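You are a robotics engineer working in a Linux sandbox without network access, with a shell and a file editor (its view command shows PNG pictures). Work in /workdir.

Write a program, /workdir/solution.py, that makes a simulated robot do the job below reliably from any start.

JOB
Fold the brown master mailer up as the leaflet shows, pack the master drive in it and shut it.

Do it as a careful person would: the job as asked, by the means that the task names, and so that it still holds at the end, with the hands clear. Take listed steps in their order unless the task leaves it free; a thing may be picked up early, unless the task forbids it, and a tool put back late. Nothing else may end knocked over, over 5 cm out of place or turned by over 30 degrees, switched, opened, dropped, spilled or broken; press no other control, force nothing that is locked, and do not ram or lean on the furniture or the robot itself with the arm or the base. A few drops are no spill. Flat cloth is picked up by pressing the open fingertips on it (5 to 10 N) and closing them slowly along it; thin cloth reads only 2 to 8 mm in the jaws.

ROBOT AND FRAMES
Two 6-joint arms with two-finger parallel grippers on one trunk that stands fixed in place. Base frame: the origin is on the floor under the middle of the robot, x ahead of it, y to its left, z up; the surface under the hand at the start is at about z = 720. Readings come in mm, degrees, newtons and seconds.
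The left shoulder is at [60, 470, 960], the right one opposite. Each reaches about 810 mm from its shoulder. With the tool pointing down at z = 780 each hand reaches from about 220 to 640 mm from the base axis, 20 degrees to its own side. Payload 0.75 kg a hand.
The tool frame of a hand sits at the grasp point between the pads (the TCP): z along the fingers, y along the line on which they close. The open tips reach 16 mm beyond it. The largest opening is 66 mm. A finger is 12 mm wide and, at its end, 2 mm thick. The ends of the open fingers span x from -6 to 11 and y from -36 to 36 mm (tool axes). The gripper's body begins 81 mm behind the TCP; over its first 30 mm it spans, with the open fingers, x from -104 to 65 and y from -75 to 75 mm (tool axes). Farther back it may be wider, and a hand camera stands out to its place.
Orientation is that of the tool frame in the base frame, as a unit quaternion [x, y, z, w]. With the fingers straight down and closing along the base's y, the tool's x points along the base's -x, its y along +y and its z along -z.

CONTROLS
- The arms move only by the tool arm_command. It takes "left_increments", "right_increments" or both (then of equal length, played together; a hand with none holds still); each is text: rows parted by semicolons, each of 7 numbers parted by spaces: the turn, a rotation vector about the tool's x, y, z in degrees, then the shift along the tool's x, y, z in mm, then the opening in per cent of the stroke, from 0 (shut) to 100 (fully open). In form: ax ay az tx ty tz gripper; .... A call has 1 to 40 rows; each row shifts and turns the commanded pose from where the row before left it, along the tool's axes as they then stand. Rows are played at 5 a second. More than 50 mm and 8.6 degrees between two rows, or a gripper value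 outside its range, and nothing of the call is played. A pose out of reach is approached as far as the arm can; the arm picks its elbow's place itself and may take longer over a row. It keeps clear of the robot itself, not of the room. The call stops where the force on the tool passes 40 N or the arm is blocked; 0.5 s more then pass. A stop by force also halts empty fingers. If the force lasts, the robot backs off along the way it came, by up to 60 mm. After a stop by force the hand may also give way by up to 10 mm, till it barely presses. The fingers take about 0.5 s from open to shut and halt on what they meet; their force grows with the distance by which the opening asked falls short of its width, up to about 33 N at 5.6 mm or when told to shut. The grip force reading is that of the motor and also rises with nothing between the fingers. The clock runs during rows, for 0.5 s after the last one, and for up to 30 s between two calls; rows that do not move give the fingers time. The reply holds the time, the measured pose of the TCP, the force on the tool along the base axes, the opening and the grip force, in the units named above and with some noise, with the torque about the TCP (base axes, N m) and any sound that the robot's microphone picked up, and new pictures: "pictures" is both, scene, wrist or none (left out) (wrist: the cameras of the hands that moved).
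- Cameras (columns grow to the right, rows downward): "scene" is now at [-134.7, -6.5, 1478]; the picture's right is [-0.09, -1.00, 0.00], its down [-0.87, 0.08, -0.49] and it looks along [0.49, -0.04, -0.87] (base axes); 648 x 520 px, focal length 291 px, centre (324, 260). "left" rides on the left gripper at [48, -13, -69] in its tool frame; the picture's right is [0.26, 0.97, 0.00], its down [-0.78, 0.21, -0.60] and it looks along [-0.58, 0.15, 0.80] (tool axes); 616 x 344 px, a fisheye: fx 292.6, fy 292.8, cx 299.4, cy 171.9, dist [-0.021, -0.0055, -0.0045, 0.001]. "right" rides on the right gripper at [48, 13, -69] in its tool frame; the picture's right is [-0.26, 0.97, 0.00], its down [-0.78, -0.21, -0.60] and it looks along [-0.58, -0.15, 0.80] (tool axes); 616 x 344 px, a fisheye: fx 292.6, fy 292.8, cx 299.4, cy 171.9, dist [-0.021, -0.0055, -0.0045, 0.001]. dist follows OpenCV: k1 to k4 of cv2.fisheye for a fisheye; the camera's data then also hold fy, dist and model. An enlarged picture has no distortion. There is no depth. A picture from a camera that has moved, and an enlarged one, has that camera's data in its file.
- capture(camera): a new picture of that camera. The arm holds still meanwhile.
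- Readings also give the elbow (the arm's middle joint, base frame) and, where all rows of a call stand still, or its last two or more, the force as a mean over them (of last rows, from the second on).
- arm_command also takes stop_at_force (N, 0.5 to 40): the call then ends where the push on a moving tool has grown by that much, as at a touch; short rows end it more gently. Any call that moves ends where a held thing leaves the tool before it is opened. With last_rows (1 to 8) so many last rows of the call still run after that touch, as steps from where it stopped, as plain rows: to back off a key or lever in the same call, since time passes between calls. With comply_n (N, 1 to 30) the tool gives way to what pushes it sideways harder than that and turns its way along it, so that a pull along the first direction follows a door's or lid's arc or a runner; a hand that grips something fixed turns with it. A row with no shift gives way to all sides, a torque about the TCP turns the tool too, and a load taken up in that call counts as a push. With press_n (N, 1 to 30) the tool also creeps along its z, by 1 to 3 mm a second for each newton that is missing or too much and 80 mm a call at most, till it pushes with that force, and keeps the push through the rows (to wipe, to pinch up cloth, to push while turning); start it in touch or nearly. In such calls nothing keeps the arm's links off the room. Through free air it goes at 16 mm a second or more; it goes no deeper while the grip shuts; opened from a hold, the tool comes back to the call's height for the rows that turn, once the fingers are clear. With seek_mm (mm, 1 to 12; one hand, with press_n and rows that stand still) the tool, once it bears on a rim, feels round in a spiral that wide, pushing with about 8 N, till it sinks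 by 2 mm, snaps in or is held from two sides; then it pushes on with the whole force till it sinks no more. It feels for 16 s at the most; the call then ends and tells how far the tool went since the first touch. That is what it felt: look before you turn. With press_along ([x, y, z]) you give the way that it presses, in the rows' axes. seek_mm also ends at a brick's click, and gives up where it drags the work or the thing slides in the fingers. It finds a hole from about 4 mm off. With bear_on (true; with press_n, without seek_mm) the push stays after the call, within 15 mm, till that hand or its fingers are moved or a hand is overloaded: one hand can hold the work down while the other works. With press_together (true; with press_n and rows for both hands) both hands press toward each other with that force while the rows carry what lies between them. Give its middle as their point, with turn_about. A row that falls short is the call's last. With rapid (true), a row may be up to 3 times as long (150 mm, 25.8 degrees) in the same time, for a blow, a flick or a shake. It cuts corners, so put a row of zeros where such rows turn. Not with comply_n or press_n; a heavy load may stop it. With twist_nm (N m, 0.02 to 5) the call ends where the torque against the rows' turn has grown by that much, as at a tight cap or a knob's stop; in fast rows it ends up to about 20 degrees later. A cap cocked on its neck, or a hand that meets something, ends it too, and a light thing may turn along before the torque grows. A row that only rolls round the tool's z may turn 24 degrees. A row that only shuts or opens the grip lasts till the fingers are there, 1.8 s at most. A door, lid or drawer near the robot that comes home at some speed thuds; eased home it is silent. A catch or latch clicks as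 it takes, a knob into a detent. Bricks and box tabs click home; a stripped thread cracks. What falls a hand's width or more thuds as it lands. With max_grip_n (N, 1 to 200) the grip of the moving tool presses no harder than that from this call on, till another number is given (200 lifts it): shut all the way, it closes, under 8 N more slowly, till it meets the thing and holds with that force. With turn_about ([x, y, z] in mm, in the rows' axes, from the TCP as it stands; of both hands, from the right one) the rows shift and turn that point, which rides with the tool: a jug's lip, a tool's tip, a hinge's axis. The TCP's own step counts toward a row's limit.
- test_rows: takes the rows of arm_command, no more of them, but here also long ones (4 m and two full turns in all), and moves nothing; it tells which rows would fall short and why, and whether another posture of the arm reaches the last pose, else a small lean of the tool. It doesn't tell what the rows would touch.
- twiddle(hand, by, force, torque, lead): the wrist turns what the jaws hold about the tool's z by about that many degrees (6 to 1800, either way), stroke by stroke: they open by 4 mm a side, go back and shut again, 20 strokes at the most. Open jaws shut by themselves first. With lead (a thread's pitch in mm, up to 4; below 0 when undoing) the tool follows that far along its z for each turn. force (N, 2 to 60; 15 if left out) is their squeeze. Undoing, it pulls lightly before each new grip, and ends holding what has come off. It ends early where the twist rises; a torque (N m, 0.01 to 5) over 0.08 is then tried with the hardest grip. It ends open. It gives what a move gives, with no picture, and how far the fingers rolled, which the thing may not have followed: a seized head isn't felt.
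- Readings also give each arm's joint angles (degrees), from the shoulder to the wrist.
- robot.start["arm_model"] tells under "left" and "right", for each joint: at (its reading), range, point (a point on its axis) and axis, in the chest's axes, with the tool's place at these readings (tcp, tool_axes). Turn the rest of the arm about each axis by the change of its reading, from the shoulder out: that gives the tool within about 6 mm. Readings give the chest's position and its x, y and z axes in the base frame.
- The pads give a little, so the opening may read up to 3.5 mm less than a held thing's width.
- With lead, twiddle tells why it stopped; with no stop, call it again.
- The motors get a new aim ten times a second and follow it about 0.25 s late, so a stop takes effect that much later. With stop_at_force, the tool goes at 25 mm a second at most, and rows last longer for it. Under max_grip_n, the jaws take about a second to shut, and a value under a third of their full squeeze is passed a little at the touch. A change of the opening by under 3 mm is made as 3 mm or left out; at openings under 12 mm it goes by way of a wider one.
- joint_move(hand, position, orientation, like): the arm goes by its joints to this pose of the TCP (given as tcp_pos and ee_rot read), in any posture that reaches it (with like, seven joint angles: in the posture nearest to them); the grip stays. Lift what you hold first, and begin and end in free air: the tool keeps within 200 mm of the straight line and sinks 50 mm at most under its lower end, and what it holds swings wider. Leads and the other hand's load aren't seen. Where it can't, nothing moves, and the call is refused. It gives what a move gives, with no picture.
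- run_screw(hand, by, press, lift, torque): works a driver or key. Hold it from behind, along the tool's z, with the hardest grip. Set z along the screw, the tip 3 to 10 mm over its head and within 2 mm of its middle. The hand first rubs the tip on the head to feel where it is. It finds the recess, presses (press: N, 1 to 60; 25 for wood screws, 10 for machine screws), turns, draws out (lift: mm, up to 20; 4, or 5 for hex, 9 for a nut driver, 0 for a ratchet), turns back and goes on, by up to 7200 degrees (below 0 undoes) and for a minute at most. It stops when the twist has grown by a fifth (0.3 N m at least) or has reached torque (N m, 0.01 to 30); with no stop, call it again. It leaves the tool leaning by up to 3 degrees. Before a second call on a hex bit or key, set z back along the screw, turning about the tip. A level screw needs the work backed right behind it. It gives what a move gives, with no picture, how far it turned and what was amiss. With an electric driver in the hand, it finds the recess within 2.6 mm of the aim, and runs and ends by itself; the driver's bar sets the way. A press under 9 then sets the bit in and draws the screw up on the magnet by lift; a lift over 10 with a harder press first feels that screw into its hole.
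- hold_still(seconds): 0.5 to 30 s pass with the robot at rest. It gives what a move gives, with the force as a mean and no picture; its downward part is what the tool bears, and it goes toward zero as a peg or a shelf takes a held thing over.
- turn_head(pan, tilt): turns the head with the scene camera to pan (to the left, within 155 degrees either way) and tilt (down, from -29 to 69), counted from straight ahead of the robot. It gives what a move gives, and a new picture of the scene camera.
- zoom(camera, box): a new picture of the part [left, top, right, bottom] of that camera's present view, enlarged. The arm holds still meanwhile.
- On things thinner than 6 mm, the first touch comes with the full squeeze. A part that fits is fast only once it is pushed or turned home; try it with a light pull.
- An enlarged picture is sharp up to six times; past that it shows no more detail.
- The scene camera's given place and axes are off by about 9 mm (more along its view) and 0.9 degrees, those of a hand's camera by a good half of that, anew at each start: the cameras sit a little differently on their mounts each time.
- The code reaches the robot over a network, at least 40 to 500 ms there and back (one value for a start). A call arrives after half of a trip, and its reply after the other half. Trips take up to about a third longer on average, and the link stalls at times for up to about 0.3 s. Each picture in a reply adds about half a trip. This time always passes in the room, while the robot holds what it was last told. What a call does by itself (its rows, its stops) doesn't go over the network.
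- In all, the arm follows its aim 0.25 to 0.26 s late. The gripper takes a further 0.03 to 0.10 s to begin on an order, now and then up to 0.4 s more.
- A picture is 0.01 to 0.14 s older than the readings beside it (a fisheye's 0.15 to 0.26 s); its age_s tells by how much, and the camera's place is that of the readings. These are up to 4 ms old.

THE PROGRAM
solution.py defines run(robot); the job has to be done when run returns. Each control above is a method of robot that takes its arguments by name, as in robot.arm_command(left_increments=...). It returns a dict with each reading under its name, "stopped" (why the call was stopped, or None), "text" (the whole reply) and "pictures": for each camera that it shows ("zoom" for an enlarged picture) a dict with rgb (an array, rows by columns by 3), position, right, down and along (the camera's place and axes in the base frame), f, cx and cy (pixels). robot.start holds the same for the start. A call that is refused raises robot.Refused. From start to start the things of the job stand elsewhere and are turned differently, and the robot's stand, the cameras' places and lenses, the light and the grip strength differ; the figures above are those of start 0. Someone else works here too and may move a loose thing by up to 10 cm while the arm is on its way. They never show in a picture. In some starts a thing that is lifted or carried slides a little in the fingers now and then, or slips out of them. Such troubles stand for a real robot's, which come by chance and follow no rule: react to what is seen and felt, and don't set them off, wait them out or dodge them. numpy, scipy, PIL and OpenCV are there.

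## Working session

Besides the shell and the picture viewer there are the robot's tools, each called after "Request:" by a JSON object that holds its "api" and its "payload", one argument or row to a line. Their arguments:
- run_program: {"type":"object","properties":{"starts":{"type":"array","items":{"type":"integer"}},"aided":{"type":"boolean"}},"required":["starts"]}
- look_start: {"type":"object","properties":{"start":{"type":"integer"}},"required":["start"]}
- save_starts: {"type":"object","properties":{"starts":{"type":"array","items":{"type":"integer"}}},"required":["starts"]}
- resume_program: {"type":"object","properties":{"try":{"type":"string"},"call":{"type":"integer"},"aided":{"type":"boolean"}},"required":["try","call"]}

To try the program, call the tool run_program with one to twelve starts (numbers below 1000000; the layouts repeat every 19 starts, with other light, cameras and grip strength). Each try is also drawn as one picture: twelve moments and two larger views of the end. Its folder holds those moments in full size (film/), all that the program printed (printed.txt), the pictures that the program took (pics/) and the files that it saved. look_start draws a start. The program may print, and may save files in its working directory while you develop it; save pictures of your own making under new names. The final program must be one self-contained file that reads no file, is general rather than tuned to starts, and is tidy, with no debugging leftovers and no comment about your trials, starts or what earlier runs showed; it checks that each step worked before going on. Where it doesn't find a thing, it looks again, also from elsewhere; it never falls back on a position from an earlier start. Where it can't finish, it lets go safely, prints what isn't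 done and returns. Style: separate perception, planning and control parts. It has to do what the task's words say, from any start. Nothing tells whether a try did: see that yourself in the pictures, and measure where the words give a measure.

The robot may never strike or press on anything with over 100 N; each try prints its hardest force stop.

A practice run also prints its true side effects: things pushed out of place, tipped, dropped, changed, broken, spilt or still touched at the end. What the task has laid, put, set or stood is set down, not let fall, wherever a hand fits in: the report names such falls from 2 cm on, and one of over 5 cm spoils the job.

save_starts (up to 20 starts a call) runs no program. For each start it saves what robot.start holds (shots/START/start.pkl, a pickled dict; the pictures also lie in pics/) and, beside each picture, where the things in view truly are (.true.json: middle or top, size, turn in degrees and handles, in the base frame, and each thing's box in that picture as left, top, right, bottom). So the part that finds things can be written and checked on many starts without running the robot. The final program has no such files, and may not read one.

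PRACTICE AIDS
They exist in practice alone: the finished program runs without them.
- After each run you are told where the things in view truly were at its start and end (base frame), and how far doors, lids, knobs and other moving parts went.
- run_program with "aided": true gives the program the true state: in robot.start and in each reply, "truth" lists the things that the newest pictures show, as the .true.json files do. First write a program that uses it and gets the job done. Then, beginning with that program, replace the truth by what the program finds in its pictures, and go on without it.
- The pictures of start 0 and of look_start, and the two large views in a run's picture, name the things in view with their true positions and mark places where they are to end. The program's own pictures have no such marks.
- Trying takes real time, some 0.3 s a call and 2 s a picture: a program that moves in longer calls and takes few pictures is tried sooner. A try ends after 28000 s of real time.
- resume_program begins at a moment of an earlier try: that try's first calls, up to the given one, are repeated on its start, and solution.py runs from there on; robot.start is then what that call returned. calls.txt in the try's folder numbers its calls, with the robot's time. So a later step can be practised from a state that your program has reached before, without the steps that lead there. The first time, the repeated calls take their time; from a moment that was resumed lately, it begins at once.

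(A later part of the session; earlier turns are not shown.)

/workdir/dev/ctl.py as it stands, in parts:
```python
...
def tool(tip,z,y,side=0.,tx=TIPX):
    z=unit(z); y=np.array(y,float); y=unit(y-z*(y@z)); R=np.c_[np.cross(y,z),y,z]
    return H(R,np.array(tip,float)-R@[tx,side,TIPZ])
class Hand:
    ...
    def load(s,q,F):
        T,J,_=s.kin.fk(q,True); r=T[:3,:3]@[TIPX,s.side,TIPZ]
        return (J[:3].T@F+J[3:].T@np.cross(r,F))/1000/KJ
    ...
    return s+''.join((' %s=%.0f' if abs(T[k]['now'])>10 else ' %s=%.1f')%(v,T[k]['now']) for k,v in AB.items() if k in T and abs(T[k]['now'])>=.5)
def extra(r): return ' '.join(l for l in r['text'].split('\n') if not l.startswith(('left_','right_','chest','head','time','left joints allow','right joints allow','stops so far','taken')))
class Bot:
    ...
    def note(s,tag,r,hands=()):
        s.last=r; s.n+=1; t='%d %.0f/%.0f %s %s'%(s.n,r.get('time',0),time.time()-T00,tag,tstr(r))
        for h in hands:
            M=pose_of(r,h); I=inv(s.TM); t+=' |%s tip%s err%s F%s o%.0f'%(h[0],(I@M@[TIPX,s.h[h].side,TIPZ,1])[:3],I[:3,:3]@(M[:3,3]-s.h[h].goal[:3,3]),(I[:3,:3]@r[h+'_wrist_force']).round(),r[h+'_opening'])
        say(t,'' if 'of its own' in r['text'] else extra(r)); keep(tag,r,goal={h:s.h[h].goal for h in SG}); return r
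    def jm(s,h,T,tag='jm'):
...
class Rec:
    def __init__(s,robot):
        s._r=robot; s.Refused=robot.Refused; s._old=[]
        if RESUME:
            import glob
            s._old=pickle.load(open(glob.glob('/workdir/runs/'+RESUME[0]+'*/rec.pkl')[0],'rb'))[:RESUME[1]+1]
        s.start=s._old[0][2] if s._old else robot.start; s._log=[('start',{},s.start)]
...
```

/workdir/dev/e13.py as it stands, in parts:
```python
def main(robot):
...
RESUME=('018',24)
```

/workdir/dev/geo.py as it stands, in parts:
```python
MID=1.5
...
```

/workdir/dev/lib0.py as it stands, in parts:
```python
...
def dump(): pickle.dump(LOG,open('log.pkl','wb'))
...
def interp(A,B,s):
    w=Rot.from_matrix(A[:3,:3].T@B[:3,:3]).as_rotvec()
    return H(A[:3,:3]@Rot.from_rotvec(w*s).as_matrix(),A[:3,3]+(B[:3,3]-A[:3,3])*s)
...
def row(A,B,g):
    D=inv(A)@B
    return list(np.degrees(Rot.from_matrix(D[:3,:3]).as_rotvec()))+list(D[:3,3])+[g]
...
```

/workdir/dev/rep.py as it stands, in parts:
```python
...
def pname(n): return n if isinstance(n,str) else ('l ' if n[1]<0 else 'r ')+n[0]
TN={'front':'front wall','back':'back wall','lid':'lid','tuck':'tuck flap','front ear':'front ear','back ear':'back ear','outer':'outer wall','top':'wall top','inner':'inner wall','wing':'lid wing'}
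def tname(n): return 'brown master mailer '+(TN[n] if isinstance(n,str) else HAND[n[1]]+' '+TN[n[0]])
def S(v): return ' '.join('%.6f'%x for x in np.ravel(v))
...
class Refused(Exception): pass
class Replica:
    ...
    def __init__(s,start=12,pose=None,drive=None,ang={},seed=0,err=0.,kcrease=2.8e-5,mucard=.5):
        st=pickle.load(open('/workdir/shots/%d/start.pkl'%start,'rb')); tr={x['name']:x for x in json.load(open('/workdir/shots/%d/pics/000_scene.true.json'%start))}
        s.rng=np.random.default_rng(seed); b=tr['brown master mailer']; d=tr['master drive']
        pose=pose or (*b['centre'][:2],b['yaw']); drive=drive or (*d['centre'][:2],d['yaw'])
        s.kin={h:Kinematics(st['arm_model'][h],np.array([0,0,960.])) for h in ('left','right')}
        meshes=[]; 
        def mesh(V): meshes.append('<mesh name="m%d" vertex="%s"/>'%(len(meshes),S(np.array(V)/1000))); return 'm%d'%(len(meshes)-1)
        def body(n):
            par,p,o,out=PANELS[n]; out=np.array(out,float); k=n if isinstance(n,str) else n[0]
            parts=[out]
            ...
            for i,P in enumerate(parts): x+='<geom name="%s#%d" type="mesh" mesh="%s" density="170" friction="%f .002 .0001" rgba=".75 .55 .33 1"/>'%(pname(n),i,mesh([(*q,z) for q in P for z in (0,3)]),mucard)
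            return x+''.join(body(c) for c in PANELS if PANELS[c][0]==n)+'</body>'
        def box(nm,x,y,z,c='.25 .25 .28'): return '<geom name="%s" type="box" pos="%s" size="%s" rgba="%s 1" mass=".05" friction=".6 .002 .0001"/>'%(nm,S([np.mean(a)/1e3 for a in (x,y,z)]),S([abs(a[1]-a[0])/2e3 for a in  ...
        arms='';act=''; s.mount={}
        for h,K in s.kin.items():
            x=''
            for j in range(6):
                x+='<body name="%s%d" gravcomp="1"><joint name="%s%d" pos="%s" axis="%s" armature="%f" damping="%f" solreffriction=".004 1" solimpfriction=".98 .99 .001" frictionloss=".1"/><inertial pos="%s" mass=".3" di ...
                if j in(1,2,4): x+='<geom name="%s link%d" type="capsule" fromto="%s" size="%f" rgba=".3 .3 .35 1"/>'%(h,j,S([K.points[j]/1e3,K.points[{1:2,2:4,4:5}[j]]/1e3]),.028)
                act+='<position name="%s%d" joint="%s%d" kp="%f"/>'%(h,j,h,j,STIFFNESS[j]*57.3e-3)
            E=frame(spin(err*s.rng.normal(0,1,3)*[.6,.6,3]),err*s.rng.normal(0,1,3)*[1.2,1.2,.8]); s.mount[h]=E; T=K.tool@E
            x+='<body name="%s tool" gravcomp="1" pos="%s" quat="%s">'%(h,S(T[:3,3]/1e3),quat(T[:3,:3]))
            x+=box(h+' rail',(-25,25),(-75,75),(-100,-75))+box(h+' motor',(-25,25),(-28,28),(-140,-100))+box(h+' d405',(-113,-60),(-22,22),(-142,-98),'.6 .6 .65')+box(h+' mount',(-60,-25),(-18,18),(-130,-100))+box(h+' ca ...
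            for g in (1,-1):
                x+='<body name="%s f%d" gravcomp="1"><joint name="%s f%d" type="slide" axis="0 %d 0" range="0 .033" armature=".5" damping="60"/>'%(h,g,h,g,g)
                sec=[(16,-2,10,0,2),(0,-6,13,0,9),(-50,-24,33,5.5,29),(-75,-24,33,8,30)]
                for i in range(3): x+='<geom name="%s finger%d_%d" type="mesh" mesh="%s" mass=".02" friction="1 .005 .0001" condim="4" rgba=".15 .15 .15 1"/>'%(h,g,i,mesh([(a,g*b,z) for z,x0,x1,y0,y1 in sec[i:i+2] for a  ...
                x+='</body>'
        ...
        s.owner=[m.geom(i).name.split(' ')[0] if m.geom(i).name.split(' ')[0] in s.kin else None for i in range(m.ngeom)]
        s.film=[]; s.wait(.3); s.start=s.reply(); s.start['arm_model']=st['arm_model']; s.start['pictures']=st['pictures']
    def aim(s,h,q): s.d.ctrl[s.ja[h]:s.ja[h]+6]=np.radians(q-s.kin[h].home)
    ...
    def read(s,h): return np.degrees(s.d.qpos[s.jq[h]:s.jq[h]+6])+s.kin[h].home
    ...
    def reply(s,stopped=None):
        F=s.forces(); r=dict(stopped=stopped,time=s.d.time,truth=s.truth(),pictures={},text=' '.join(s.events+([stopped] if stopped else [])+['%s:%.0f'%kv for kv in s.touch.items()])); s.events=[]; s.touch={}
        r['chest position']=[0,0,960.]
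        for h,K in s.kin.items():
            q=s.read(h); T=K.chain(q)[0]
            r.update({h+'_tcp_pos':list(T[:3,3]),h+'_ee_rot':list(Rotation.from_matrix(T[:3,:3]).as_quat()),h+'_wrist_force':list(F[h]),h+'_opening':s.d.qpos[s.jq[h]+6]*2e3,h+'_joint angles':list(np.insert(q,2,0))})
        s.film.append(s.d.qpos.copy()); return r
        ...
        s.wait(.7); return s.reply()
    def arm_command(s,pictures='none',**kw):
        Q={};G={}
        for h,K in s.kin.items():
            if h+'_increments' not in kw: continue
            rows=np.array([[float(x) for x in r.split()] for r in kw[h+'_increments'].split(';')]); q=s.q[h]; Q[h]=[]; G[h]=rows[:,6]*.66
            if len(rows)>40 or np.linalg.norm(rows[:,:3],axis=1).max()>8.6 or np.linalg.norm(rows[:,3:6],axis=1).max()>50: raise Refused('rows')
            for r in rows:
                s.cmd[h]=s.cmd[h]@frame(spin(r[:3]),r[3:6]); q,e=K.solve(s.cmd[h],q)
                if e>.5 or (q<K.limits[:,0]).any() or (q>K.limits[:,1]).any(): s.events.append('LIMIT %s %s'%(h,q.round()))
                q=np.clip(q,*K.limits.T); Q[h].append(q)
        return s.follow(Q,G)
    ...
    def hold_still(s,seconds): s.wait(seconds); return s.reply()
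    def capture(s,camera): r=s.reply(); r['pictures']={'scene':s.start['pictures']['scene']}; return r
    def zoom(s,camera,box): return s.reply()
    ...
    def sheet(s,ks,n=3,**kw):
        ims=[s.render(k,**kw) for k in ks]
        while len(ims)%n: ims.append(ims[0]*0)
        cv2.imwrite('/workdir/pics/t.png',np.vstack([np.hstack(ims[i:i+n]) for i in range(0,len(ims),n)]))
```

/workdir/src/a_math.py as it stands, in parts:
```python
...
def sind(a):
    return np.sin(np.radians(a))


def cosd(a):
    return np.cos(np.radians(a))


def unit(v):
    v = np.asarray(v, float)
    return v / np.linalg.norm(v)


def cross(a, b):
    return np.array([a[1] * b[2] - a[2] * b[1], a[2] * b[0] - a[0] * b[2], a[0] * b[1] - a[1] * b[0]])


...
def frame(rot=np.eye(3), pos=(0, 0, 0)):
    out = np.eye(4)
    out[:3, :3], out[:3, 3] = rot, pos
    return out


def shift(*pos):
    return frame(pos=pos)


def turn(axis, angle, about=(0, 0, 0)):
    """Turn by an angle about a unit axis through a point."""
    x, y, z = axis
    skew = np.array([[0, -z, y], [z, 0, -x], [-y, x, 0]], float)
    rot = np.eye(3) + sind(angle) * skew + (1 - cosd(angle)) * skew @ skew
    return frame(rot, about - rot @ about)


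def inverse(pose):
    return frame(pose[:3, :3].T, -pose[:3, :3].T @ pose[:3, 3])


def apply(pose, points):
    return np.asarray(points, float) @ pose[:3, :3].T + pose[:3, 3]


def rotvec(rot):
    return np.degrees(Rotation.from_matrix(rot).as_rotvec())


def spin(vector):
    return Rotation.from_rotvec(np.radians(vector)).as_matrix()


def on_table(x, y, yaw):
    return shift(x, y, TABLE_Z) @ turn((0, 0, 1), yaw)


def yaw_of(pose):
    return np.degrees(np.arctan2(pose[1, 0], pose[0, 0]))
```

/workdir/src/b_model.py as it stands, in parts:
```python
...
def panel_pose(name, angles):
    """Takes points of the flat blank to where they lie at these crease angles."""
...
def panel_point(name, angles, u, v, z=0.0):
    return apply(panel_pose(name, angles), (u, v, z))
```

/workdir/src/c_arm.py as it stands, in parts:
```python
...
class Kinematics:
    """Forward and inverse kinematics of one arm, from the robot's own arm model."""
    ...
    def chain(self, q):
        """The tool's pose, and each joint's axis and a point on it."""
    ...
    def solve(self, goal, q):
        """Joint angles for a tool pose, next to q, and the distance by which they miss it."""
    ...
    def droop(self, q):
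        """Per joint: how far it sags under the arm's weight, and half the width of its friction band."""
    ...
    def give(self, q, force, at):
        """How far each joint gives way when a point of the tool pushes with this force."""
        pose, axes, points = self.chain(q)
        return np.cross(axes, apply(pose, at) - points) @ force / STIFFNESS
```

```bash
cd /workdir; sed -i "s/000_scene.true.json'%start))}/000_scene.true.json'%start))['things']}/" dev/rep.py; python3 -c "
import time
exec(open('dev/rep.py').read())
t=time.time(); r=Replica(12,ang={'back':88,'front':88,('wing',-1):30}); print(time.time()-t); t=time.time(); x=r.hold_still(5); print(time.time()-t,x['left_tcp_pos'],r.kin['left'].tool[:3,3],x['truth'][:4],x['text']); t=time.time(); r.sheet([0,1],eye=(-400,-500,400),at=(0,0,150)); print(time.time()-t)"
```

```text
0.03277850151062012
0.36905598640441895 [np.float64(374.63628938436705), np.float64(184.20491016593311), np.float64(1011.9051430914401)] [ 374.7  184.2 1014.4] [{'name': 'brown master mailer', 'centre': [np.float64(315.00000399120114), np.float64(104.00004728625522), np.float64(721.4991373716106)], 'yaw': np.float64(-88.0), 'tilt': 0}, {'name': 'master drive', 'centre': [np.float64(510.0000000000078), np.float64(-173.99999999998923), np.float64(730.4991844782751)], 'yaw': np.float64(-57.000030303233395), 'tilt': 0}, {'name': 'brown master mailer front wall', 'now': np.float64(87.99078526111109), 'pivot': [np.float64(258.53442727330855), np.float64(102.02808229780317), np.float64(721.4991474099576)]}, {'name': 'brown master mailer back wall', 'now': np.float64(87.92482386234174), 'pivot': [np.float64(371.4655807090937), np.float64(105.97201227470728), np.float64(721.4991273332636)]}] 
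0.14756107330322266
```

View /workdir/pics/t.png

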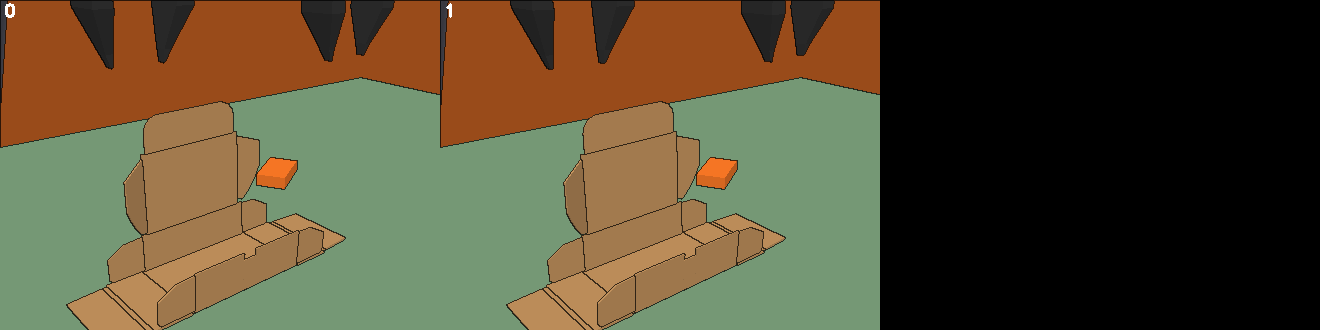

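```bash
cd /workdir && cat > src/e_plan.py <<'EOF'

# ======================================================================
# Planning: fingertip paths in the mailer's frame
# ======================================================================

OUTER, INNER = 1, -1


class Way:
    """A waypoint: a frame at the fingertip, the opening, which finger is meant and the force it is to exert."""

    def __init__(self, pose, gap=0.0, offset=0.0, force=(0, 0, 0)):
        self.pose, self.gap, self.offset, self.force = pose, gap, offset, np.asarray(force, float)

    @property
    def tip(self):
        return self.pose[:3, 3]

    @property
    def contact(self):
        return TIP + (0, self.offset, 0)

    @property
    def tcp(self):
        return self.pose @ shift(*-self.contact)

    def seen_from(self, pose):
        return Way(pose @ self.pose, self.gap, self.offset, pose[:3, :3] @ self.force)

    def but(self, by=(0, 0, 0), back=0.0, gap=None, force=(0, 0, 0)):
        """The same waypoint, shifted, drawn back along the fingers or with another opening or force."""
        pose = shift(*by) @ self.pose @ shift(0, 0, -back)
        return Way(pose, self.gap if gap is None else gap, self.offset, force)

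    def towards(self, other, part):
        rot = self.pose[:3, :3] @ spin(part * rotvec(self.pose[:3, :3].T @ other.pose[:3, :3]))
        mix = [a + (b - a) * part for a, b in ((self.tip, other.tip), (self.gap, other.gap),
                                               (self.offset, other.offset), (self.force, other.force))]
        return Way(frame(rot, mix[0]), *mix[1:])


def way(side, tip, out=0.0, back=0.0, roll=0.0, gap=0.0, finger=0, force=(0, 0, 0)):
    """A waypoint for the hand of one side.

    The hand leans `out` to its own side and `back` towards the lid. At roll 0 the fingers close along u; roll 90
    turns the bulky side of the hand towards the other hand. `finger` puts one fingertip at `tip`, not their middle.
    """
    along = -unit((side * np.tan(np.radians(out)), np.tan(np.radians(back)), 1))
    x = np.array([side * sind(roll), -cosd(roll), 0])
    x = unit(x - along * (x @ along))
    pose = frame(np.column_stack([x, cross(along, x), along]), tip)
    return Way(pose, gap, -side * finger * (gap / 2 + 1), force)


def steps(first, last, size):
    return np.linspace(first, last, max(1, int(np.ceil(abs(last - first) / size))) + 1)

EOF
cat > src/f_rig.py <<'EOF'

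# ======================================================================
# Control
# ======================================================================


class Trouble(Exception):
    """A step could not be done."""


class Arm:
    """Turns waypoints into rows, making up for the joints' sag, friction and softness."""

    def __init__(self, side, reading):
        self.name = HAND[side]
        self.model = Kinematics(reading["arm_model"][self.name], np.array([0, 0, reading["chest position"][2]]))
        self.rub = np.zeros(6)
        self.take_over(reading, STROKE)

    def measured(self, reading):
        return frame(Rotation.from_quat(reading[self.name + "_ee_rot"]).as_matrix(), reading[self.name + "_tcp_pos"])

    def take_over(self, reading, gap):
        """Go on from where the arm has come to rest."""
        self.command = self.measured(reading)
        self.way = Way(self.command @ shift(*TIP), gap)
        self.q = self.model.solve(self.command, np.array(reading[self.name + "_joint angles"])[JOINTS])[0]

    def spread(self, ways, speed):
        """Fill in waypoints, one for each row."""
        filled, last = [], self.way
        for goal in ways:
            length = max(np.linalg.norm(goal.tip - last.tip), np.linalg.norm(goal.tcp[:3, 3] - last.tcp[:3, 3]) / 2)
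            angle = np.linalg.norm(rotvec(last.pose[:3, :3].T @ goal.pose[:3, :3]))
            count = int(np.ceil(max(5 * length / speed, angle / 6.5, np.linalg.norm(goal.force - last.force) / 3,
                                    abs(goal.gap - last.gap) / 22, 0.5)))
            filled += [last.towards(goal, (i + 1) / count) for i in range(count)]
            last = goal
        return filled

    def rows(self, ways):
        rows = []
        for goal in ways:
            q, miss = self.model.solve(goal.tcp, self.q)
            if miss > 0.5 or q[2] < 8 or (np.abs(q - self.model.limits.mean(1)) > np.ptp(self.model.limits, axis=1) / 2).any():
                raise Trouble(f"the {self.name} hand cannot reach {goal.tip.round()} {q.round()}")
            self.rub = np.clip(self.rub + (q - self.q) / 0.08, -1, 1)
            sag, band = self.model.droop(q)
            aim = self.model.chain(q - sag + band * self.rub + self.model.give(q, goal.force, goal.contact))[0]
            step = inverse(self.command) @ aim
            rows.append([*rotvec(step[:3, :3]), *step[:3, 3], np.clip(100 * goal.gap / STROKE, 0, 100)])
            self.q, self.way, self.command = q, goal, aim
        return "; ".join(" ".join(f"{value:.4f}" for value in row) for row in rows)


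class Rig:
    """Both arms. Waypoints are given in a work frame, mostly the mailer's."""

    def __init__(self, robot):
        self.robot, self.reading = robot, robot.start
        self.arms = {side: Arm(side, robot.start) for side in HAND}
        self.work = np.eye(4)

    def way(self, side):
        return self.arms[side].way.seen_from(inverse(self.work))

    def tip(self, side):
        arm = self.arms[side]
        return apply(inverse(self.work) @ arm.measured(self.reading), arm.way.contact)

    def force(self, side):
        """The force that the hand exerts."""
        return -self.work[:3, :3].T @ self.reading[HAND[side] + "_wrist_force"]

    def opening(self, side):
        return self.reading[HAND[side] + "_opening"]

    def wait(self, seconds):
        self.reading = self.robot.hold_still(seconds=seconds)

    def go(self, side, *ways, speed=120):
        return self.together({side: ways}, speed)

    def together(self, paths, speed=120):
        """Move along waypoints; false if the robot stopped on the way."""
        paths = {side: self.arms[side].spread([w.seen_from(self.work) for w in ways], speed)
                 for side, ways in paths.items()}
        count = max(map(len, paths.values()))
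        for first in range(0, count, 40):
            rows = {}
            for side, ways in paths.items():
                part = [ways[min(i, len(ways) - 1)] for i in range(first, min(count, first + 40))]
                rows[HAND[side] + "_increments"] = self.arms[side].rows(part)
            self.reading = self.robot.arm_command(pictures="none", **rows)
            if self.reading["stopped"]:
                for side in paths:
                    self.arms[side].take_over(self.reading, self.arms[side].way.gap)
                return False
        return True

EOF
cat > dev/harness.py <<'EOF'
# ---- development harness: logging, truth-based eyes, record/resume ----
import sys, pickle, time, glob
np.set_printoptions(precision=1,suppress=True,linewidth=220)
_TN={'front':'front wall','back':'back wall','lid':'lid','tuck':'tuck flap','front ear':'front ear','back ear':'back ear','outer':'outer wall','top':'wall top','inner':'inner wall','wing':'lid wing'}
_AB={'front':'F','back':'B','lid':'lid','tuck':'tuck','front ear':'fe','back ear':'be','outer':'o','top':'t','inner':'i','wing':'w'}
def _tn(n): return 'brown master mailer '+(_TN[n] if isinstance(n,str) else HAND[n[1]]+' '+_TN[n[0]])
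def ab(n): return _AB[n] if isinstance(n,str) else HAND[n[1]][0]+_AB[n[0]]
def true_angles(r):
    T={x['name']:x for x in r.get('truth',[])}
    return {n:T[_tn(n)]['now'] for n in PANELS if n!='base' and _tn(n) in T}
def true_drive(r):
    for x in r.get('truth',[]):
        if x['name']=='master drive': return x
def true_pose(r,known={}):
    T={x['name']:x for x in r.get('truth',[])}; A={**known,**true_angles(r)}; P=[];Q=[]; b=T.get('brown master mailer')
    if b: P.append((0,0)); Q.append(b['centre'][:2])
    for n,(par,p,_,_) in PANELS.items():
        if par is None or _tn(n) not in T or n[0]=='wing': continue
        q=par; ok=True
        while q!='base': ok&=q in A; q=PANELS[q][0]
        if ok: P.append(panel_point(par,A,p[0],{'back ear':83.5,'front ear':-83.5}.get(n[0],p[1]),MID)[:2]); Q.append(T[_tn(n)]['pivot'][:2])
    if len(P)<2 and not b: return None
    P=np.array(P,float);Q=np.array(Q,float); p=P-P.mean(0); q=Q-Q.mean(0); y=np.radians(b['yaw']) if b else 0; w=3e3 if b else 0
    yaw=np.degrees(np.arctan2((p[:,0]*q[:,1]-p[:,1]*q[:,0]).sum()+w*np.sin(y),(p*q).sum()+w*np.cos(y)))
    return on_table(*(Q.mean(0)-turn((0,0,1),yaw)[:2,:2]@P.mean(0)),yaw)
OUT=[]; ECHO=False; T00=time.time(); RESUME=None
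def say(*a):
    OUT.append(' '.join(str(x) for x in a))
    if ECHO: print(OUT[-1])
    else: open('out.txt','w').write('\n'.join(OUT)+'\n')
class Rec:
    def __init__(s,robot):
        s._r=robot; s.Refused=robot.Refused; s._old=[]; s.rig=None; s.A={}; s.shown={}; s.P=None; s.ptxt=''
        if RESUME and not ECHO: s._old=pickle.load(open(glob.glob('/workdir/runs/'+RESUME[0]+'*/rec.pkl')[0],'rb'))[:RESUME[1]+1]
        s.start=s._old[0][2] if s._old else robot.start; s._log=[('start',{},s.start)]
    def note(s,i,name,kw,r):
        f=sys._getframe(2)
        while f.f_code.co_name in ('go','together','wait','look','picture','<lambda>'): f=f.f_back
        s.A.update(true_angles(r)); P=true_pose(r,s.A); s.P=s.P if P is None else P; t='%d %.0f %s'%(i,r.get('time',0),f.f_code.co_name if name=='arm_command' else name[:4])
        if s.P is not None:
            b=[x for x in r.get('truth',[]) if x['name']=='brown master mailer']
            p=' (%.0f %.0f %.0f%s)'%(s.P[0,3],s.P[1,3],yaw_of(s.P),' t%g'%b[0]['tilt'] if b and b[0]['tilt'] else '')
            if p!=s.ptxt: t+=p; s.ptxt=p
        for n,a in s.A.items():
            if abs(a-s.shown.get(n,0))>=1.5: t+=' %s=%.0f'%(ab(n),a); s.shown[n]=a
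        for sd,h in HAND.items():
            if s.rig and h+'_increments' in kw:
                arm=s.rig.arms[sd]; M=arm.measured(r); I=inverse(s.rig.work if s.P is None else s.P); v=lambda x:' '.join('%.0f'%(a+1e-9) for a in x).replace('-0','0')
                t+=' |%s %s e %s F %s o%.0f'%(h[0],v(apply(I@M,arm.way.contact)),v(I[:3,:3]@(apply(M,arm.way.contact)-arm.way.tip)),v(-I[:3,:3]@r[h+'_wrist_force']),r[h+'_opening'])
        x=' '.join(l for l in r.get('text','').split('\n') if not l.startswith(('left_','right_','chest','head','time','left joints allow','right joints allow','stops so far','taken')))
        say(t,'' if 'of its own' in x else x[:200])
    def __getattr__(s,name):
        def f(**kw):
            i=len(s._log)
            if i<len(s._old):
                assert s._old[i][0]==name,(i,name,s._old[i][0]); r=s._old[i][2]
                if s._old[i][1]!=kw: say('!! differs',i)
            else:
                try: r=getattr(s._r,name)(**kw)
                except s.Refused as e: r=dict(refused=str(e))
            s._log.append((name,kw,r))
            if 'refused' in r: say('REFUSED',r['refused']); raise s.Refused(r['refused'])
            s.note(i,name,kw,r); return r
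        return f
class TruthEyes:
    def __init__(s,rig): s.rig=rig; s.R=rig.robot; s.angles={}; s.n=0
    def look(s,pic=True):
        r=s.R.capture(camera='scene') if pic else s.R._log[-1][2]
        if pic: s.cam=r['pictures']['scene']
        s.angles=dict(s.R.A); s.rig.work=s.R.P; d=true_drive(r)
        if d: s.drive=on_table(*d['centre'][:2],d['yaw'])
    def snap(s,w=200):
        if ECHO: return
        c=s.cam; p=apply(s.rig.work,(0,0,50))-c['position']; u=np.array([p@c['right'],p@c['down']])/(p@c['along'])*c['f']+(c['cx'],c['cy']); w=w*c['f']/np.linalg.norm(p)
        s.R.zoom(camera='scene',box=[int(u[0]-w),int(u[1]-w*.8),int(u[0]+w),int(u[1]+w*.8)])
def run(robot):
    R=Rec(robot)
    try: main(R)
    except Trouble as e: say('TROUBLE',e)
    finally:
        if not ECHO: pickle.dump(R._log,open('rec.pkl','wb'))
EOF
cat > dev/sk.py <<'EOF'
class Job:
    def __init__(self, robot):
        self.rig = Rig(robot); robot.rig = self.rig
        self.eyes = TruthEyes(self.rig)

    def hold(self, side, u, v, force=18, out=40, back=0, roll=90, via=()):
        rig = self.rig
        spot = way(side, (u, v, 3.5), out, back, roll)
        rig.go(side, *via, spot.but(by=(0, 0, 18)))
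        rig.go(side, spot, spot.but(force=(0, 0, -force)), speed=30)

    def unhold(self, side, *ways):
        here = self.rig.way(side)
        self.rig.go(side, here.but(), here.but(by=(0, 0, 5)), here.but(by=(0, 0, 20)), *ways)

    def pry(self, side, edge, outward, radius, push, **lean):
        """Lift a flat flap: a fingertip on the table presses against its edge and takes it up by friction."""
        rig = self.rig
        edge, outward, up = np.array([*edge, 0.0]), np.array([*outward, 0.0]), np.array([0, 0, 1.0])
        def at(away, z, force=(0, 0, 0)):
            return way(side, edge + away * outward + z * up, gap=STROKE, force=force, **lean)
        rig.go(side, at(5, 60), at(5, 15))
        rig.go(side, at(5, 0), at(5, -1, -6 * up), speed=25)
        floor = rig.tip(side)[2]
        path = [at(0, floor, -2 * outward - 4 * up), at(-0.5, floor, -8 * outward - 3 * up), at(-0.5, floor, -push * outward - 1 * up)]
        for a in steps(2, 34, 4):
            path.append(at(radius * (cosd(a) - 1), floor + radius * sind(a), -push * min(1, (38 - a) / 26) * outward))
        rig.go(side, *path, speed=15)
        return floor

    def back_wall(self):
        rig, eyes = self.rig, self.eyes
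        eyes.look()
        rig.together({LEFT: [way(LEFT, (-125, 176, 120), 20, -10, gap=STROKE, finger=OUTER)], RIGHT: [way(RIGHT, (40, 172, 120), 30, 0, 90)]}, 200)
        self.hold(RIGHT, 40, 172, 19, out=30)
        eyes.look(False)
        self.pry(LEFT, (-WING_EDGE, 176), (-1, 0), 42.5, 14, out=20, back=0, finger=OUTER)
        under = lambda u, z, out=55: way(LEFT, (u, 176, z), out, gap=STROKE, finger=OUTER)
        rig.go(LEFT, under(-130, 28, 20), under(-135, 12), speed=60)
        self.unhold(RIGHT)
        self.hold(RIGHT, 62, -18, 14, out=42)
        eyes.look(False)
        rig.go(LEFT, under(-130, 3), under(-100, 3), speed=40)
        def wing(back, bend, lid=None, force=0, gap=0):
            lid = min(10, back / 3) if lid is None else lid
            pose = panel_pose(("wing", LEFT), {"back": back, "lid": lid, ("wing", LEFT): bend})
            pinch = Way(frame(np.array([[0, 0, 1], [-1, 0, 0], [0, -1, 0.]]), (-90, 176, MID)), gap, force=(0, 0, force))
            return pinch.seen_from(pose)
        rig.go(LEFT, *[rig.way(LEFT).towards(wing(2, 36, 3), s) for s in steps(.125, 1, .125)], wing(2, 36, 3), wing(2, 36, 3))
        bend = lambda a: np.interp(a, (0, 40, 90, 130), (36, 20, 0, -32))
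        rig.go(LEFT, *[wing(a, bend(a), force=2) for a in steps(8, 92, 7)], speed=70)
        rig.go(LEFT, *[wing(a, bend(a), 0) for a in steps(85, 50, 10)], speed=70)
        self.unhold(RIGHT, way(RIGHT, (130, -15, 40), 42, 0, 90))
        eyes.look(False)
        goal = on_table(382, rig.work[1, 3], -90)
        held = rig.way(LEFT)
        rig.work = goal
        rig.go(LEFT, held, speed=40)
        eyes.look(False)
        self.hold(RIGHT, 150, -15, 14, out=42)
        rig.go(LEFT, *[wing(a, bend(a), 9, force=2) for a in steps(60, 152, 7)], speed=70)
        rig.wait(8)
        eyes.snap()
        rig.go(LEFT, *[wing(a, bend(a), 0) for a in steps(150, 88, 10)], speed=70)
        rig.go(LEFT, wing(88, 0, 0, gap=30), wing(88, 0, 0, gap=30).but(back=50))
        eyes.look()

    def front_wall(self):
        rig, eyes = self.rig, self.eyes
        lean = dict(back=-18, roll=-90, finger=INNER)
        self.unhold(RIGHT, way(RIGHT, (100, -5, 40), 42, 0, 90))
        self.hold(RIGHT, 45, 12, 20, out=42)
        eyes.look(False)
        rig.go(LEFT, way(LEFT, (-170, -40, 130), 40, 0, 0, gap=STROKE), way(LEFT, (-45, -114, 90), gap=STROKE, **lean), speed=200)
        self.pry(LEFT, (-45, -109.5), (0, -1), 53, 18, **lean)
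        def push(a, r, force=0):
            pose = panel_pose("front", {"front": a})
            return way(LEFT, apply(pose, (-45, -HALF_WIDTH - r, -1)), gap=STROKE, force=pose[:3, 2] * force, **lean)
        rig.go(LEFT, way(LEFT, (-45, -112, 24), gap=STROKE, **lean), way(LEFT, (-45, -110, 6), gap=STROKE, **lean), speed=40)
        rig.go(LEFT, *[push(a, np.interp(a, (5, 60), (47, 38)), min(7, a / 10)) for a in steps(6, 150, 8)], speed=40)
        rig.wait(8)
        eyes.snap()
        rig.go(LEFT, *[push(a, 38, max(0, (a - 90) / 12)) for a in steps(145, 75, 10)], push(75, 38).but(by=(0, -5, 45)), speed=60)
        eyes.look()
EOF
cat > dev/lo.py <<'EOF'
# usage: python3 dev/lo.py "code"   (r = replica is made by the code)
import sys
exec(open('/workdir/dev/rep.py').read())
for _f in ('src/e_plan.py','src/f_rig.py','dev/harness.py','dev/sk.py'): exec(compile(open('/workdir/'+_f).read(),_f,'exec'))
ECHO=True
def job(*a,**k):
    global r,J
    r=Replica(*a,**k); J=Job(Rec(r)); return J
try: exec(sys.argv[1])
except Trouble as e: print('TROUBLE',e)
if len(sys.argv)>2: exec(sys.argv[2])
EOF
time python3 dev/lo.py "job(12); J.back_wall(); J.front_wall()" "r.sheet([9,13,14,19,20,28,30,31,len(r.film)-1])"
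```

```text
1 0 capt (315 104 -88) 
TROUBLE the right hand cannot reach [488.  70. 840.] [ 45.  66.  25.  22.  69. -51.]Traceback (most recent call last):
  File "/workdir/dev/lo.py", line 11, in <module>
    if len(sys.argv)>2: exec(sys.argv[2])
                        ~~~~^^^^^^^^^^^^^
  File "<string>", line 1, in <module>
  File "<string>", line 152, in sheet
  File "<string>", line 143, in render
IndexError: list index out of range

real	0m1.756s
user	0m1.126s
sys	0m0.196s
```

```bash
cd /workdir && sed -i 's/way(RIGHT, (40, 172, 120), 30, 0, 90)/way(RIGHT, (58, 170, 100), 40, 15, 90)/; s/self.hold(RIGHT, 40, 172, 19, out=30)/self.hold(RIGHT, 58, 170, 19, back=-15)/; s/(58, 170, 100), 40, 15, 90/(58, 170, 100), 40, -15, 90/' dev/sk.py && time python3 dev/lo.py "job(12); J.back_wall(); J.front_wall()" "r.sheet([k for k in [7,13,14,19,20,28,30,31,len(r.film)-1] if k<len(r.film)])"
```

```text
1 0 capt (315 104 -88) 
2 4 back_wall |l -125 177 121 e 0 1 1 F 0 0 0 o66 |r 58 170 102 e 0 0 2 F 0 0 0 o23 R.link4/R.f+2:184 R.link4/R.f-2:146
3 6 hold |r 58 171 24 e 0 1 2 F 0 0 0 o23 R.link4/R.f+2:118 R.link4/R.f-2:75
4 8 hold (316 104 -88) |r 57 170 10 e -2 2 7 F -1 1 -22 o23 R.link4/R.f+2:132 R.link4/R.f-2:98 R.f+0/lid:22
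5 10 pry |l -125 175 16 e 0 -1 1 F 0 0 0 o66 R.f+0/lid:23 R.link4/R.f+2:31 R.link4/R.f-2:4
6 12 pry |l -125 176 0 e 0 0 1 F 3 4 -12 o66 R.f+0/lid:23 R.link4/R.f+2:31 R.link4/R.f-2:2 L.f+0/table:12
7 16 pry (317 105 -88) lw=7 |l -107 172 26 e 6 -2 2 F 0 0 0 o66 L.f+0/table:12 R.f+0/lid:28 R.link4/R.f+2:32 R.link4/R.f-2:2 L.f+0/l wing:15
8 18 back_wall lw=5 |l -136 175 14 e 0 1 2 F 0 0 0 o66 R.f+0/lid:24 R.link4/R.f+2:32 R.link4/R.f-2:2
9 21 unhold |r 58 169 26 e 0 1 3 F 0 0 0 o23 R.f+0/lid:24 R.link4/R.f+2:32 R.link4/R.f-2:2
10 23 hold lw=3 |r 61 -19 23 e -1 -1 2 F 0 0 0 o23 R.link4/R.f+2:147 R.link4/R.f-2:115
11 25 hold (318 106 -88) |r 62 -19 8 e -3 -1 5 F -3 0 -18 o23 R.link4/R.f+2:128 R.link4/R.f-2:90 R.f-0/base:19
12 27 back_wall (321 106 -91) lw=0 |l -119 176 4 e -12 8 1 F 4 -1 0 o66 R.f-0/base:19 R.link4/R.f+2:32 R.link4/R.f-2:7 L.f+0/l wing:4
13 30 back_wall (322 105 -91) lw=6 |l -97 167 19 e 1 1 2 F 0 0 0 o23 R.f-0/base:19 L.f+0/l wing:4 R.link4/R.f+2:29 R.link4/R.f-2:3 L.link4/L.f+2:197 L.link4/L.f-2:151
TROUBLE the left hand cannot reach [370. 198. 841.] [  11.   43.  127.  104.   88. -175.]
real	0m9.028s
user	0m8.700s
sys	0m0.129s
```

```bash
cd /workdir && python3 - <<'EOF'
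import re
s=open('dev/rep.py').read()
s=s.replace("S([K.points[j]/1e3,K.points[{1:2,2:4,4:5}[j]]/1e3]),.028)","S([K.points[j]/1e3,(K.points[{1:2,2:4}[j]] if j<4 else (K.points[4]+K.points[5])/2)/1e3]),.028)")
open('dev/rep.py','w').write(s)
EOF
cat > /tmp/t1.py <<'EOF'
job(12); K=r.kin['left']
def wing(back,bend,lid=8):
    pose = panel_pose(("wing", LEFT), {"back": back, "lid": lid*(back>5), ("wing", LEFT): bend})
    return Way(frame(np.array([[0, 0, 1], [-1, 0, 0], [0, -1, 0.]]), (-90, 176, MID))).seen_from(pose)
for y in (20,118):
    q=K.home; print('y',y)
    for nm,w,x in [('pry',way(LEFT,(-125,176,0),20,0,0,66,1),310),('pry35',way(LEFT,(-125,176,0),35,0,0,66,1),310),('under',way(LEFT,(-125,176,0),55,0,0,66,1),310)]+[('w%d'%a,wing(a,b),x) for a,b,x in ((2,36,310),(40,20,310),(90,0,310),(90,0,382),(120,-25,382),(152,-32,382),(152,-45,382))]:
        q,e=K.solve(w.seen_from(on_table(x,y,-90)).tcp,q); print(nm,q.round(),round(e,1))
EOF
python3 dev/lo.py "$(cat /tmp/t1.py)"
```

```text
y 20
pry [33. 50. 75. 23. 46. 18.] 0.0
pry35 [28. 48. 84. 50. 42. -8.] 0.0
under [ 21.  51.  90.  80.  51. -40.] 0.0
w2 [ 24.  53.  88.  82.  48. -42.] 0.0
w40 [  25.   44.  113.  123.   62. -120.] 0.0
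w90 [  26.   44.  121.  115.   83. -174.] 0.0
w90 [  21.   49.  105.  109.   81. -164.] 0.0
w120 [  23.   45.  102.   84.   76. -181.] 0.0
w152 [  30.   38.  117.   93.   56. -219.] 0.0
w152 [  33.   35.  112.   74.   49. -198.] 0.0
y 118
pry [23. 43. 90. 28. 42.  3.] 0.0
pry35 [ 17.  43.  95.  52.  44. -23.] 0.0
under [  9.  48.  97.  75.  57. -47.] 0.0
w2 [ 12.  50.  97.  78.  54. -50.] 0.0
w40 [  10.   42.  119.  110.   69. -122.] 0.0
w90 [   9.   43.  127.   99.   88. -178.] 0.0
w90 [   7.   47.  111.   97.   87. -166.] 0.0
w120 [  10.   42.  109.   74.   82. -186.] 0.0
w152 [  15.   36.  126.   82.   61. -226.] 0.0
w152 [  19.   30.  122.   68.   54. -208.] 0.0
```

```bash
cd /workdir && cat > /tmp/t1.py <<'EOF'
job(12); K=r.kin['left']
C=np.array([(x,y,z) for X,Y,Z in (((-25,25),(-75,75),(-100,-75)),((-113,-60),(-22,22),(-142,-98)),((25,65),(-22,22),(-93,-70))) for x in X for y in Y for z in Z])
def wing(back,bend,psi,flip,lid=8):
    pose = panel_pose(("wing", LEFT), {"back": back, "lid": lid*(back>5), ("wing", LEFT): bend})
    return Way(frame(np.array([[0, 0, 1], [-1, 0, 0], [0, -1, 0.]]), (-90, 180, MID))@turn((0,1,0),psi)@turn((0,0,1),flip)).seen_from(pose)
for flip,psi in ((0,25),(0,45),(180,10),(180,20)):
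  for y in (20,118):
    q=np.array([24,53,88,82,48,-42+flip]); print('flip',flip,'psi',psi,'y',y)
    for nm,w,x in [('w%d'%a,wing(a,b,psi,flip),x) for a,b,x in ((2,36,310),(40,20,310),(70,8,310),(90,0,310),(90,0,382),(120,-22,382),(152,-32,382))]:
        T=w.seen_from(on_table(x,y,-90)).tcp; q,e=K.solve(T,q); P=apply(T,C); print('  ',nm,q.round()[3:],round(e,1),'z%.0f x%.0f-%.0f'%(P[:,2].min()-720,P[:,0].min(),P[:,0].max()),end='')
    print()
EOF
python3 dev/lo.py "$(cat /tmp/t1.py)"
```

```text
flip 0 psi 25 y 20
   w2 [ 58.  79. -15.] 0.0 z-3 x467-660   w40 [ 81.  54. -82.] 0.0 z79 x388-557   w70 [  99.   52. -129.] 0.0 z100 x315-474   w90 [ 108.   52. -159.] 0.0 z102 x272-428   w90 [  97.   53. -148.] 0.0 z102 x344-500   w120 [  94.   47. -182.] 0.0 z99 x278-443   w152 [ 140.   39. -249.] 0.0 z49 x177-372
flip 0 psi 25 y 118
   w2 [ 54.  82. -26.] 0.0 z-3 x467-660   w40 [ 75.  61. -89.] 0.0 z79 x388-557   w70 [  88.   61. -134.] 0.0 z100 x315-474   w90 [  95.   61. -163.] 0.0 z102 x272-428   w90 [  88.   62. -153.] 0.0 z102 x344-500   w120 [  85.   55. -188.] 0.0 z99 x278-443   w152 [ 126.   48. -253.] 0.0 z49 x177-372
flip 0 psi 45 y 20
   w2 [ 53. 105.  -6.] 35.2 z-18 x504-683   w40 [ 52.  66. -55.] 0.0 z98 x411-588   w70 [ 64.  44. -93.] 0.0 z136 x324-483   w90 [  82.   30. -127.] 0.0 z138 x268-424   w90 [  70.   36. -118.] 0.0 z138 x340-496   w120 [  96.   21. -175.] 0.0 z120 x246-421   w152 [ 192.   38. -282.] 0.0 z48 x145-337
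flip 0 psi 45 y 118
   w2 [ 55. 119.   1.] 7.7 z-18 x504-683   w40 [ 57. 122.  -4.] 0.0 z98 x411-588   w70 [ 53. 122. -19.] 0.0 z136 x324-483   w90 [ 46. 121. -33.] 0.0 z138 x268-424   w90 [ 46. 116. -42.] 0.0 z138 x340-496   w120 [ 34. 118. -74.] 0.0 z120 x246-421   w152 [   5.   93. -101.] 0.0 z48 x145-337
flip 180 psi 10 y 20
   w2 [ 69.  58. 150.] 0.0 z5 x392-568   w40 [108.  56.  73.] 0.0 z37 x333-507   w70 [115.  68.  33.] 0.0 z28 x307-466   w90 [114.  72.   9.] 0.0 z28 x277-433   w90 [106.  70.  20.] 0.0 z28 x349-505   w120 [90. 65. -4.] 0.0 z50 x320-494   w152 [107.  48. -48.] 0.0 z40 x263-448
flip 180 psi 10 y 118
   w2 [ 66.  63. 141.] 0.0 z5 x392-568   w40 [97. 64. 70.] 0.0 z37 x333-507   w70 [101.  75.  30.] 0.0 z28 x307-466   w90 [98. 78.  6.] 0.0 z28 x277-433   w90 [94. 77. 17.] 0.0 z28 x349-505   w120 [79. 72. -9.] 0.0 z50 x320-494   w152 [ 95.  54. -54.] 0.0 z40 x263-448
flip 180 psi 20 y 20
   w2 [ 61.  71. 159.] 0.0 z0 x416-584   w40 [90. 54. 89.] 0.0 z59 x351-518   w70 [106.  57.  43.] 0.0 z52 x312-470   w90 [111.  59.  15.] 0.0 z52 x274-430   w90 [101.  59.  26.] 0.0 z52 x346-502   w120 [92. 54. -3.] 0.0 z72 x309-478   w152 [126.  41. -60.] 0.0 z46 x246-427
flip 180 psi 20 y 118
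   w2 [ 57.  74. 149.] 0.0 z0 x416-584   w40 [83. 61. 83.] 0.0 z59 x351-518   w70 [93. 65. 39.] 0.0 z52 x312-470   w90 [97. 67. 12.] 0.0 z52 x274-430   w90 [90. 67. 23.] 0.0 z52 x346-502   w120 [82. 61. -9.] 0.0 z72 x309-478   w152 [113.  49. -66.] 0.0 z46 x246-427
```

```bash
cd /workdir && python3 - <<'EOF'
s=open('dev/sk.py').read()
s=s.replace("""        under = lambda u, z, out=55: way(LEFT, (u, 176, z), out, gap=STROKE, finger=OUTER)
        rig.go(LEFT, under(-130, 28, 20), under(-135, 12), speed=60)
""","""        under = lambda u, z, out=54, roll=180: way(LEFT, (u, 180, z), out, 10 * abs(roll) / 180, roll, STROKE, -OUTER * 1)
        rig.go(LEFT, way(LEFT, (-132, 176, 30), 20, gap=STROKE, finger=OUTER), way(LEFT, (-140, 176, 60), 20, gap=STROKE),
               way(LEFT, (-150, 176, 60), 25, 0, -90, STROKE), under(-140, 40, 40), under(-135, 12), speed=120)
""")
s=s.replace("under = lambda u, z, out=54, roll=180: way(LEFT, (u, 180, z), out, 10 * abs(roll) / 180, roll, STROKE, -OUTER * 1)","under = lambda u, z, out=54: way(LEFT, (u, 180, z), out, 10, 180, STROKE, INNER)")
s=s.replace("(-90, 176, MID)), gap, force=(0, 0, force))","(-90, 180, MID)) @ turn((0, 1, 0), 10) @ turn((0, 0, 1), 180), gap, force=(0, 0, force))")
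s=s.replace("wing(2, 36, 3)","wing(4, 38, 3)").replace("(36, 20, 0, -32)","(38, 20, 0, -32)")
open('dev/sk.py','w').write(s)
EOF
time python3 dev/lo.py "job(12); J.back_wall(); J.front_wall()" "r.sheet([k for k in [7,13,14,19,20,28,30,31,len(r.film)-1] if k<len(r.film)])"
```

```text
1 0 capt (315 104 -88) 
2 4 back_wall |l -125 177 121 e 0 1 1 F 0 0 0 o66 |r 58 171 102 e 0 1 2 F 0 0 0 o-1 
3 6 hold |r 58 171 24 e 0 1 2 F 0 0 0 o-1 
4 8 hold |r 58 171 7 e -1 2 4 F -1 1 -20 o-1 R.f+0/lid:20
5 10 pry |l -125 175 16 e 0 -1 1 F 0 0 0 o66 R.f+0/lid:21
6 12 pry |l -125 176 0 e 0 0 1 F 3 4 -12 o66 R.f+0/lid:21 L.f+0/table:12
7 16 pry (316 104 -88) lw=7 |l -107 172 26 e 6 -2 2 F 0 0 0 o66 L.f+0/table:13 R.f+0/lid:25 L.f+0/l wing:15
8 23 back_wall lw=3 |l -136 179 14 e 0 1 2 F 0 0 0 o66 R.f+0/lid:22
9 26 unhold |r 58 171 26 e 0 2 3 F 0 0 0 o-1 R.f+0/lid:22
10 28 hold |r 61 -19 23 e -1 0 2 F 0 0 0 o-1 
11 31 hold (316 105 -88) |r 61 -19 8 e -2 0 4 F -2 1 -17 o-1 R.f+0/base:9 R.f-0/base:8
12 32 back_wall (320 104 -91) lw=0 |l -119 180 4 e -11 8 1 F 4 -1 0 o66 R.f+0/base:11 R.f-0/base:10 L.f-0/l wing:3
13 35 back_wall |l -94 171 23 e 1 0 2 F 0 0 0 o-1 R.f+0/base:10 R.f-0/base:10 L.f-0/l wing:3
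14 41 back_wall |l -90 29 124 e 2 -4 0 F 0 0 0 o-1 R.f+0/base:9 R.f-0/base:9
15 44 back_wall |l -96 127 100 e 0 1 2 F 0 0 0 o-1 R.f+0/base:10 R.f-0/base:9
16 46 unhold |r 129 -12 42 e 0 1 2 F 0 0 0 o-1 R.f+0/base:10 R.f-0/base:9
17 49 back_wall |l -97 188 100 e 0 0 2 F 0 0 0 o-1 
18 50 hold |r 149 -14 23 e -1 1 2 F 0 0 0 o-1 
19 52 hold (320 105 -91) |r 149 -14 7 e -2 1 4 F -1 1 -17 o-1 R.f+0/r inner:9 R.f-0/r inner:8
20 60 back_wall |l -88 -56 55 e -1 -1 -1 F 0 0 0 o-1 R.f+0/r inner:9 R.f-0/r inner:8
21 68 hold R.f+0/r inner:9 R.f-0/r inner:9
22 71 back_wall |l -89 61 126 e 0 0 1 F 0 0 0 o-1 R.f+0/r inner:9 R.f-0/r inner:9
23 73 back_wall |l -138 61 135 e 0 0 1 F 0 0 0 o30 R.f+0/r inner:5 R.f-0/r inner:5
24 73 capt R.f+0/r inner:5 R.f-0/r inner:5
25 76 unhold |r 99 -5 42 e -1 0 2 F 0 0 0 o-1 R.f+0/r inner:5 R.f-0/r inner:5
26 77 hold |r 44 12 24 e -1 0 2 F 0 0 0 o-1 
27 80 hold |r 44 12 8 e -2 1 4 F -2 1 -23 o-1 R.f+0/base:12 R.f-0/base:11
TROUBLE the left hand cannot reach [227. 185. 821.] [ 72.   2. 144. -45.  21. 179.]
real	0m22.897s
user	0m22.512s
sys	0m0.088s
```

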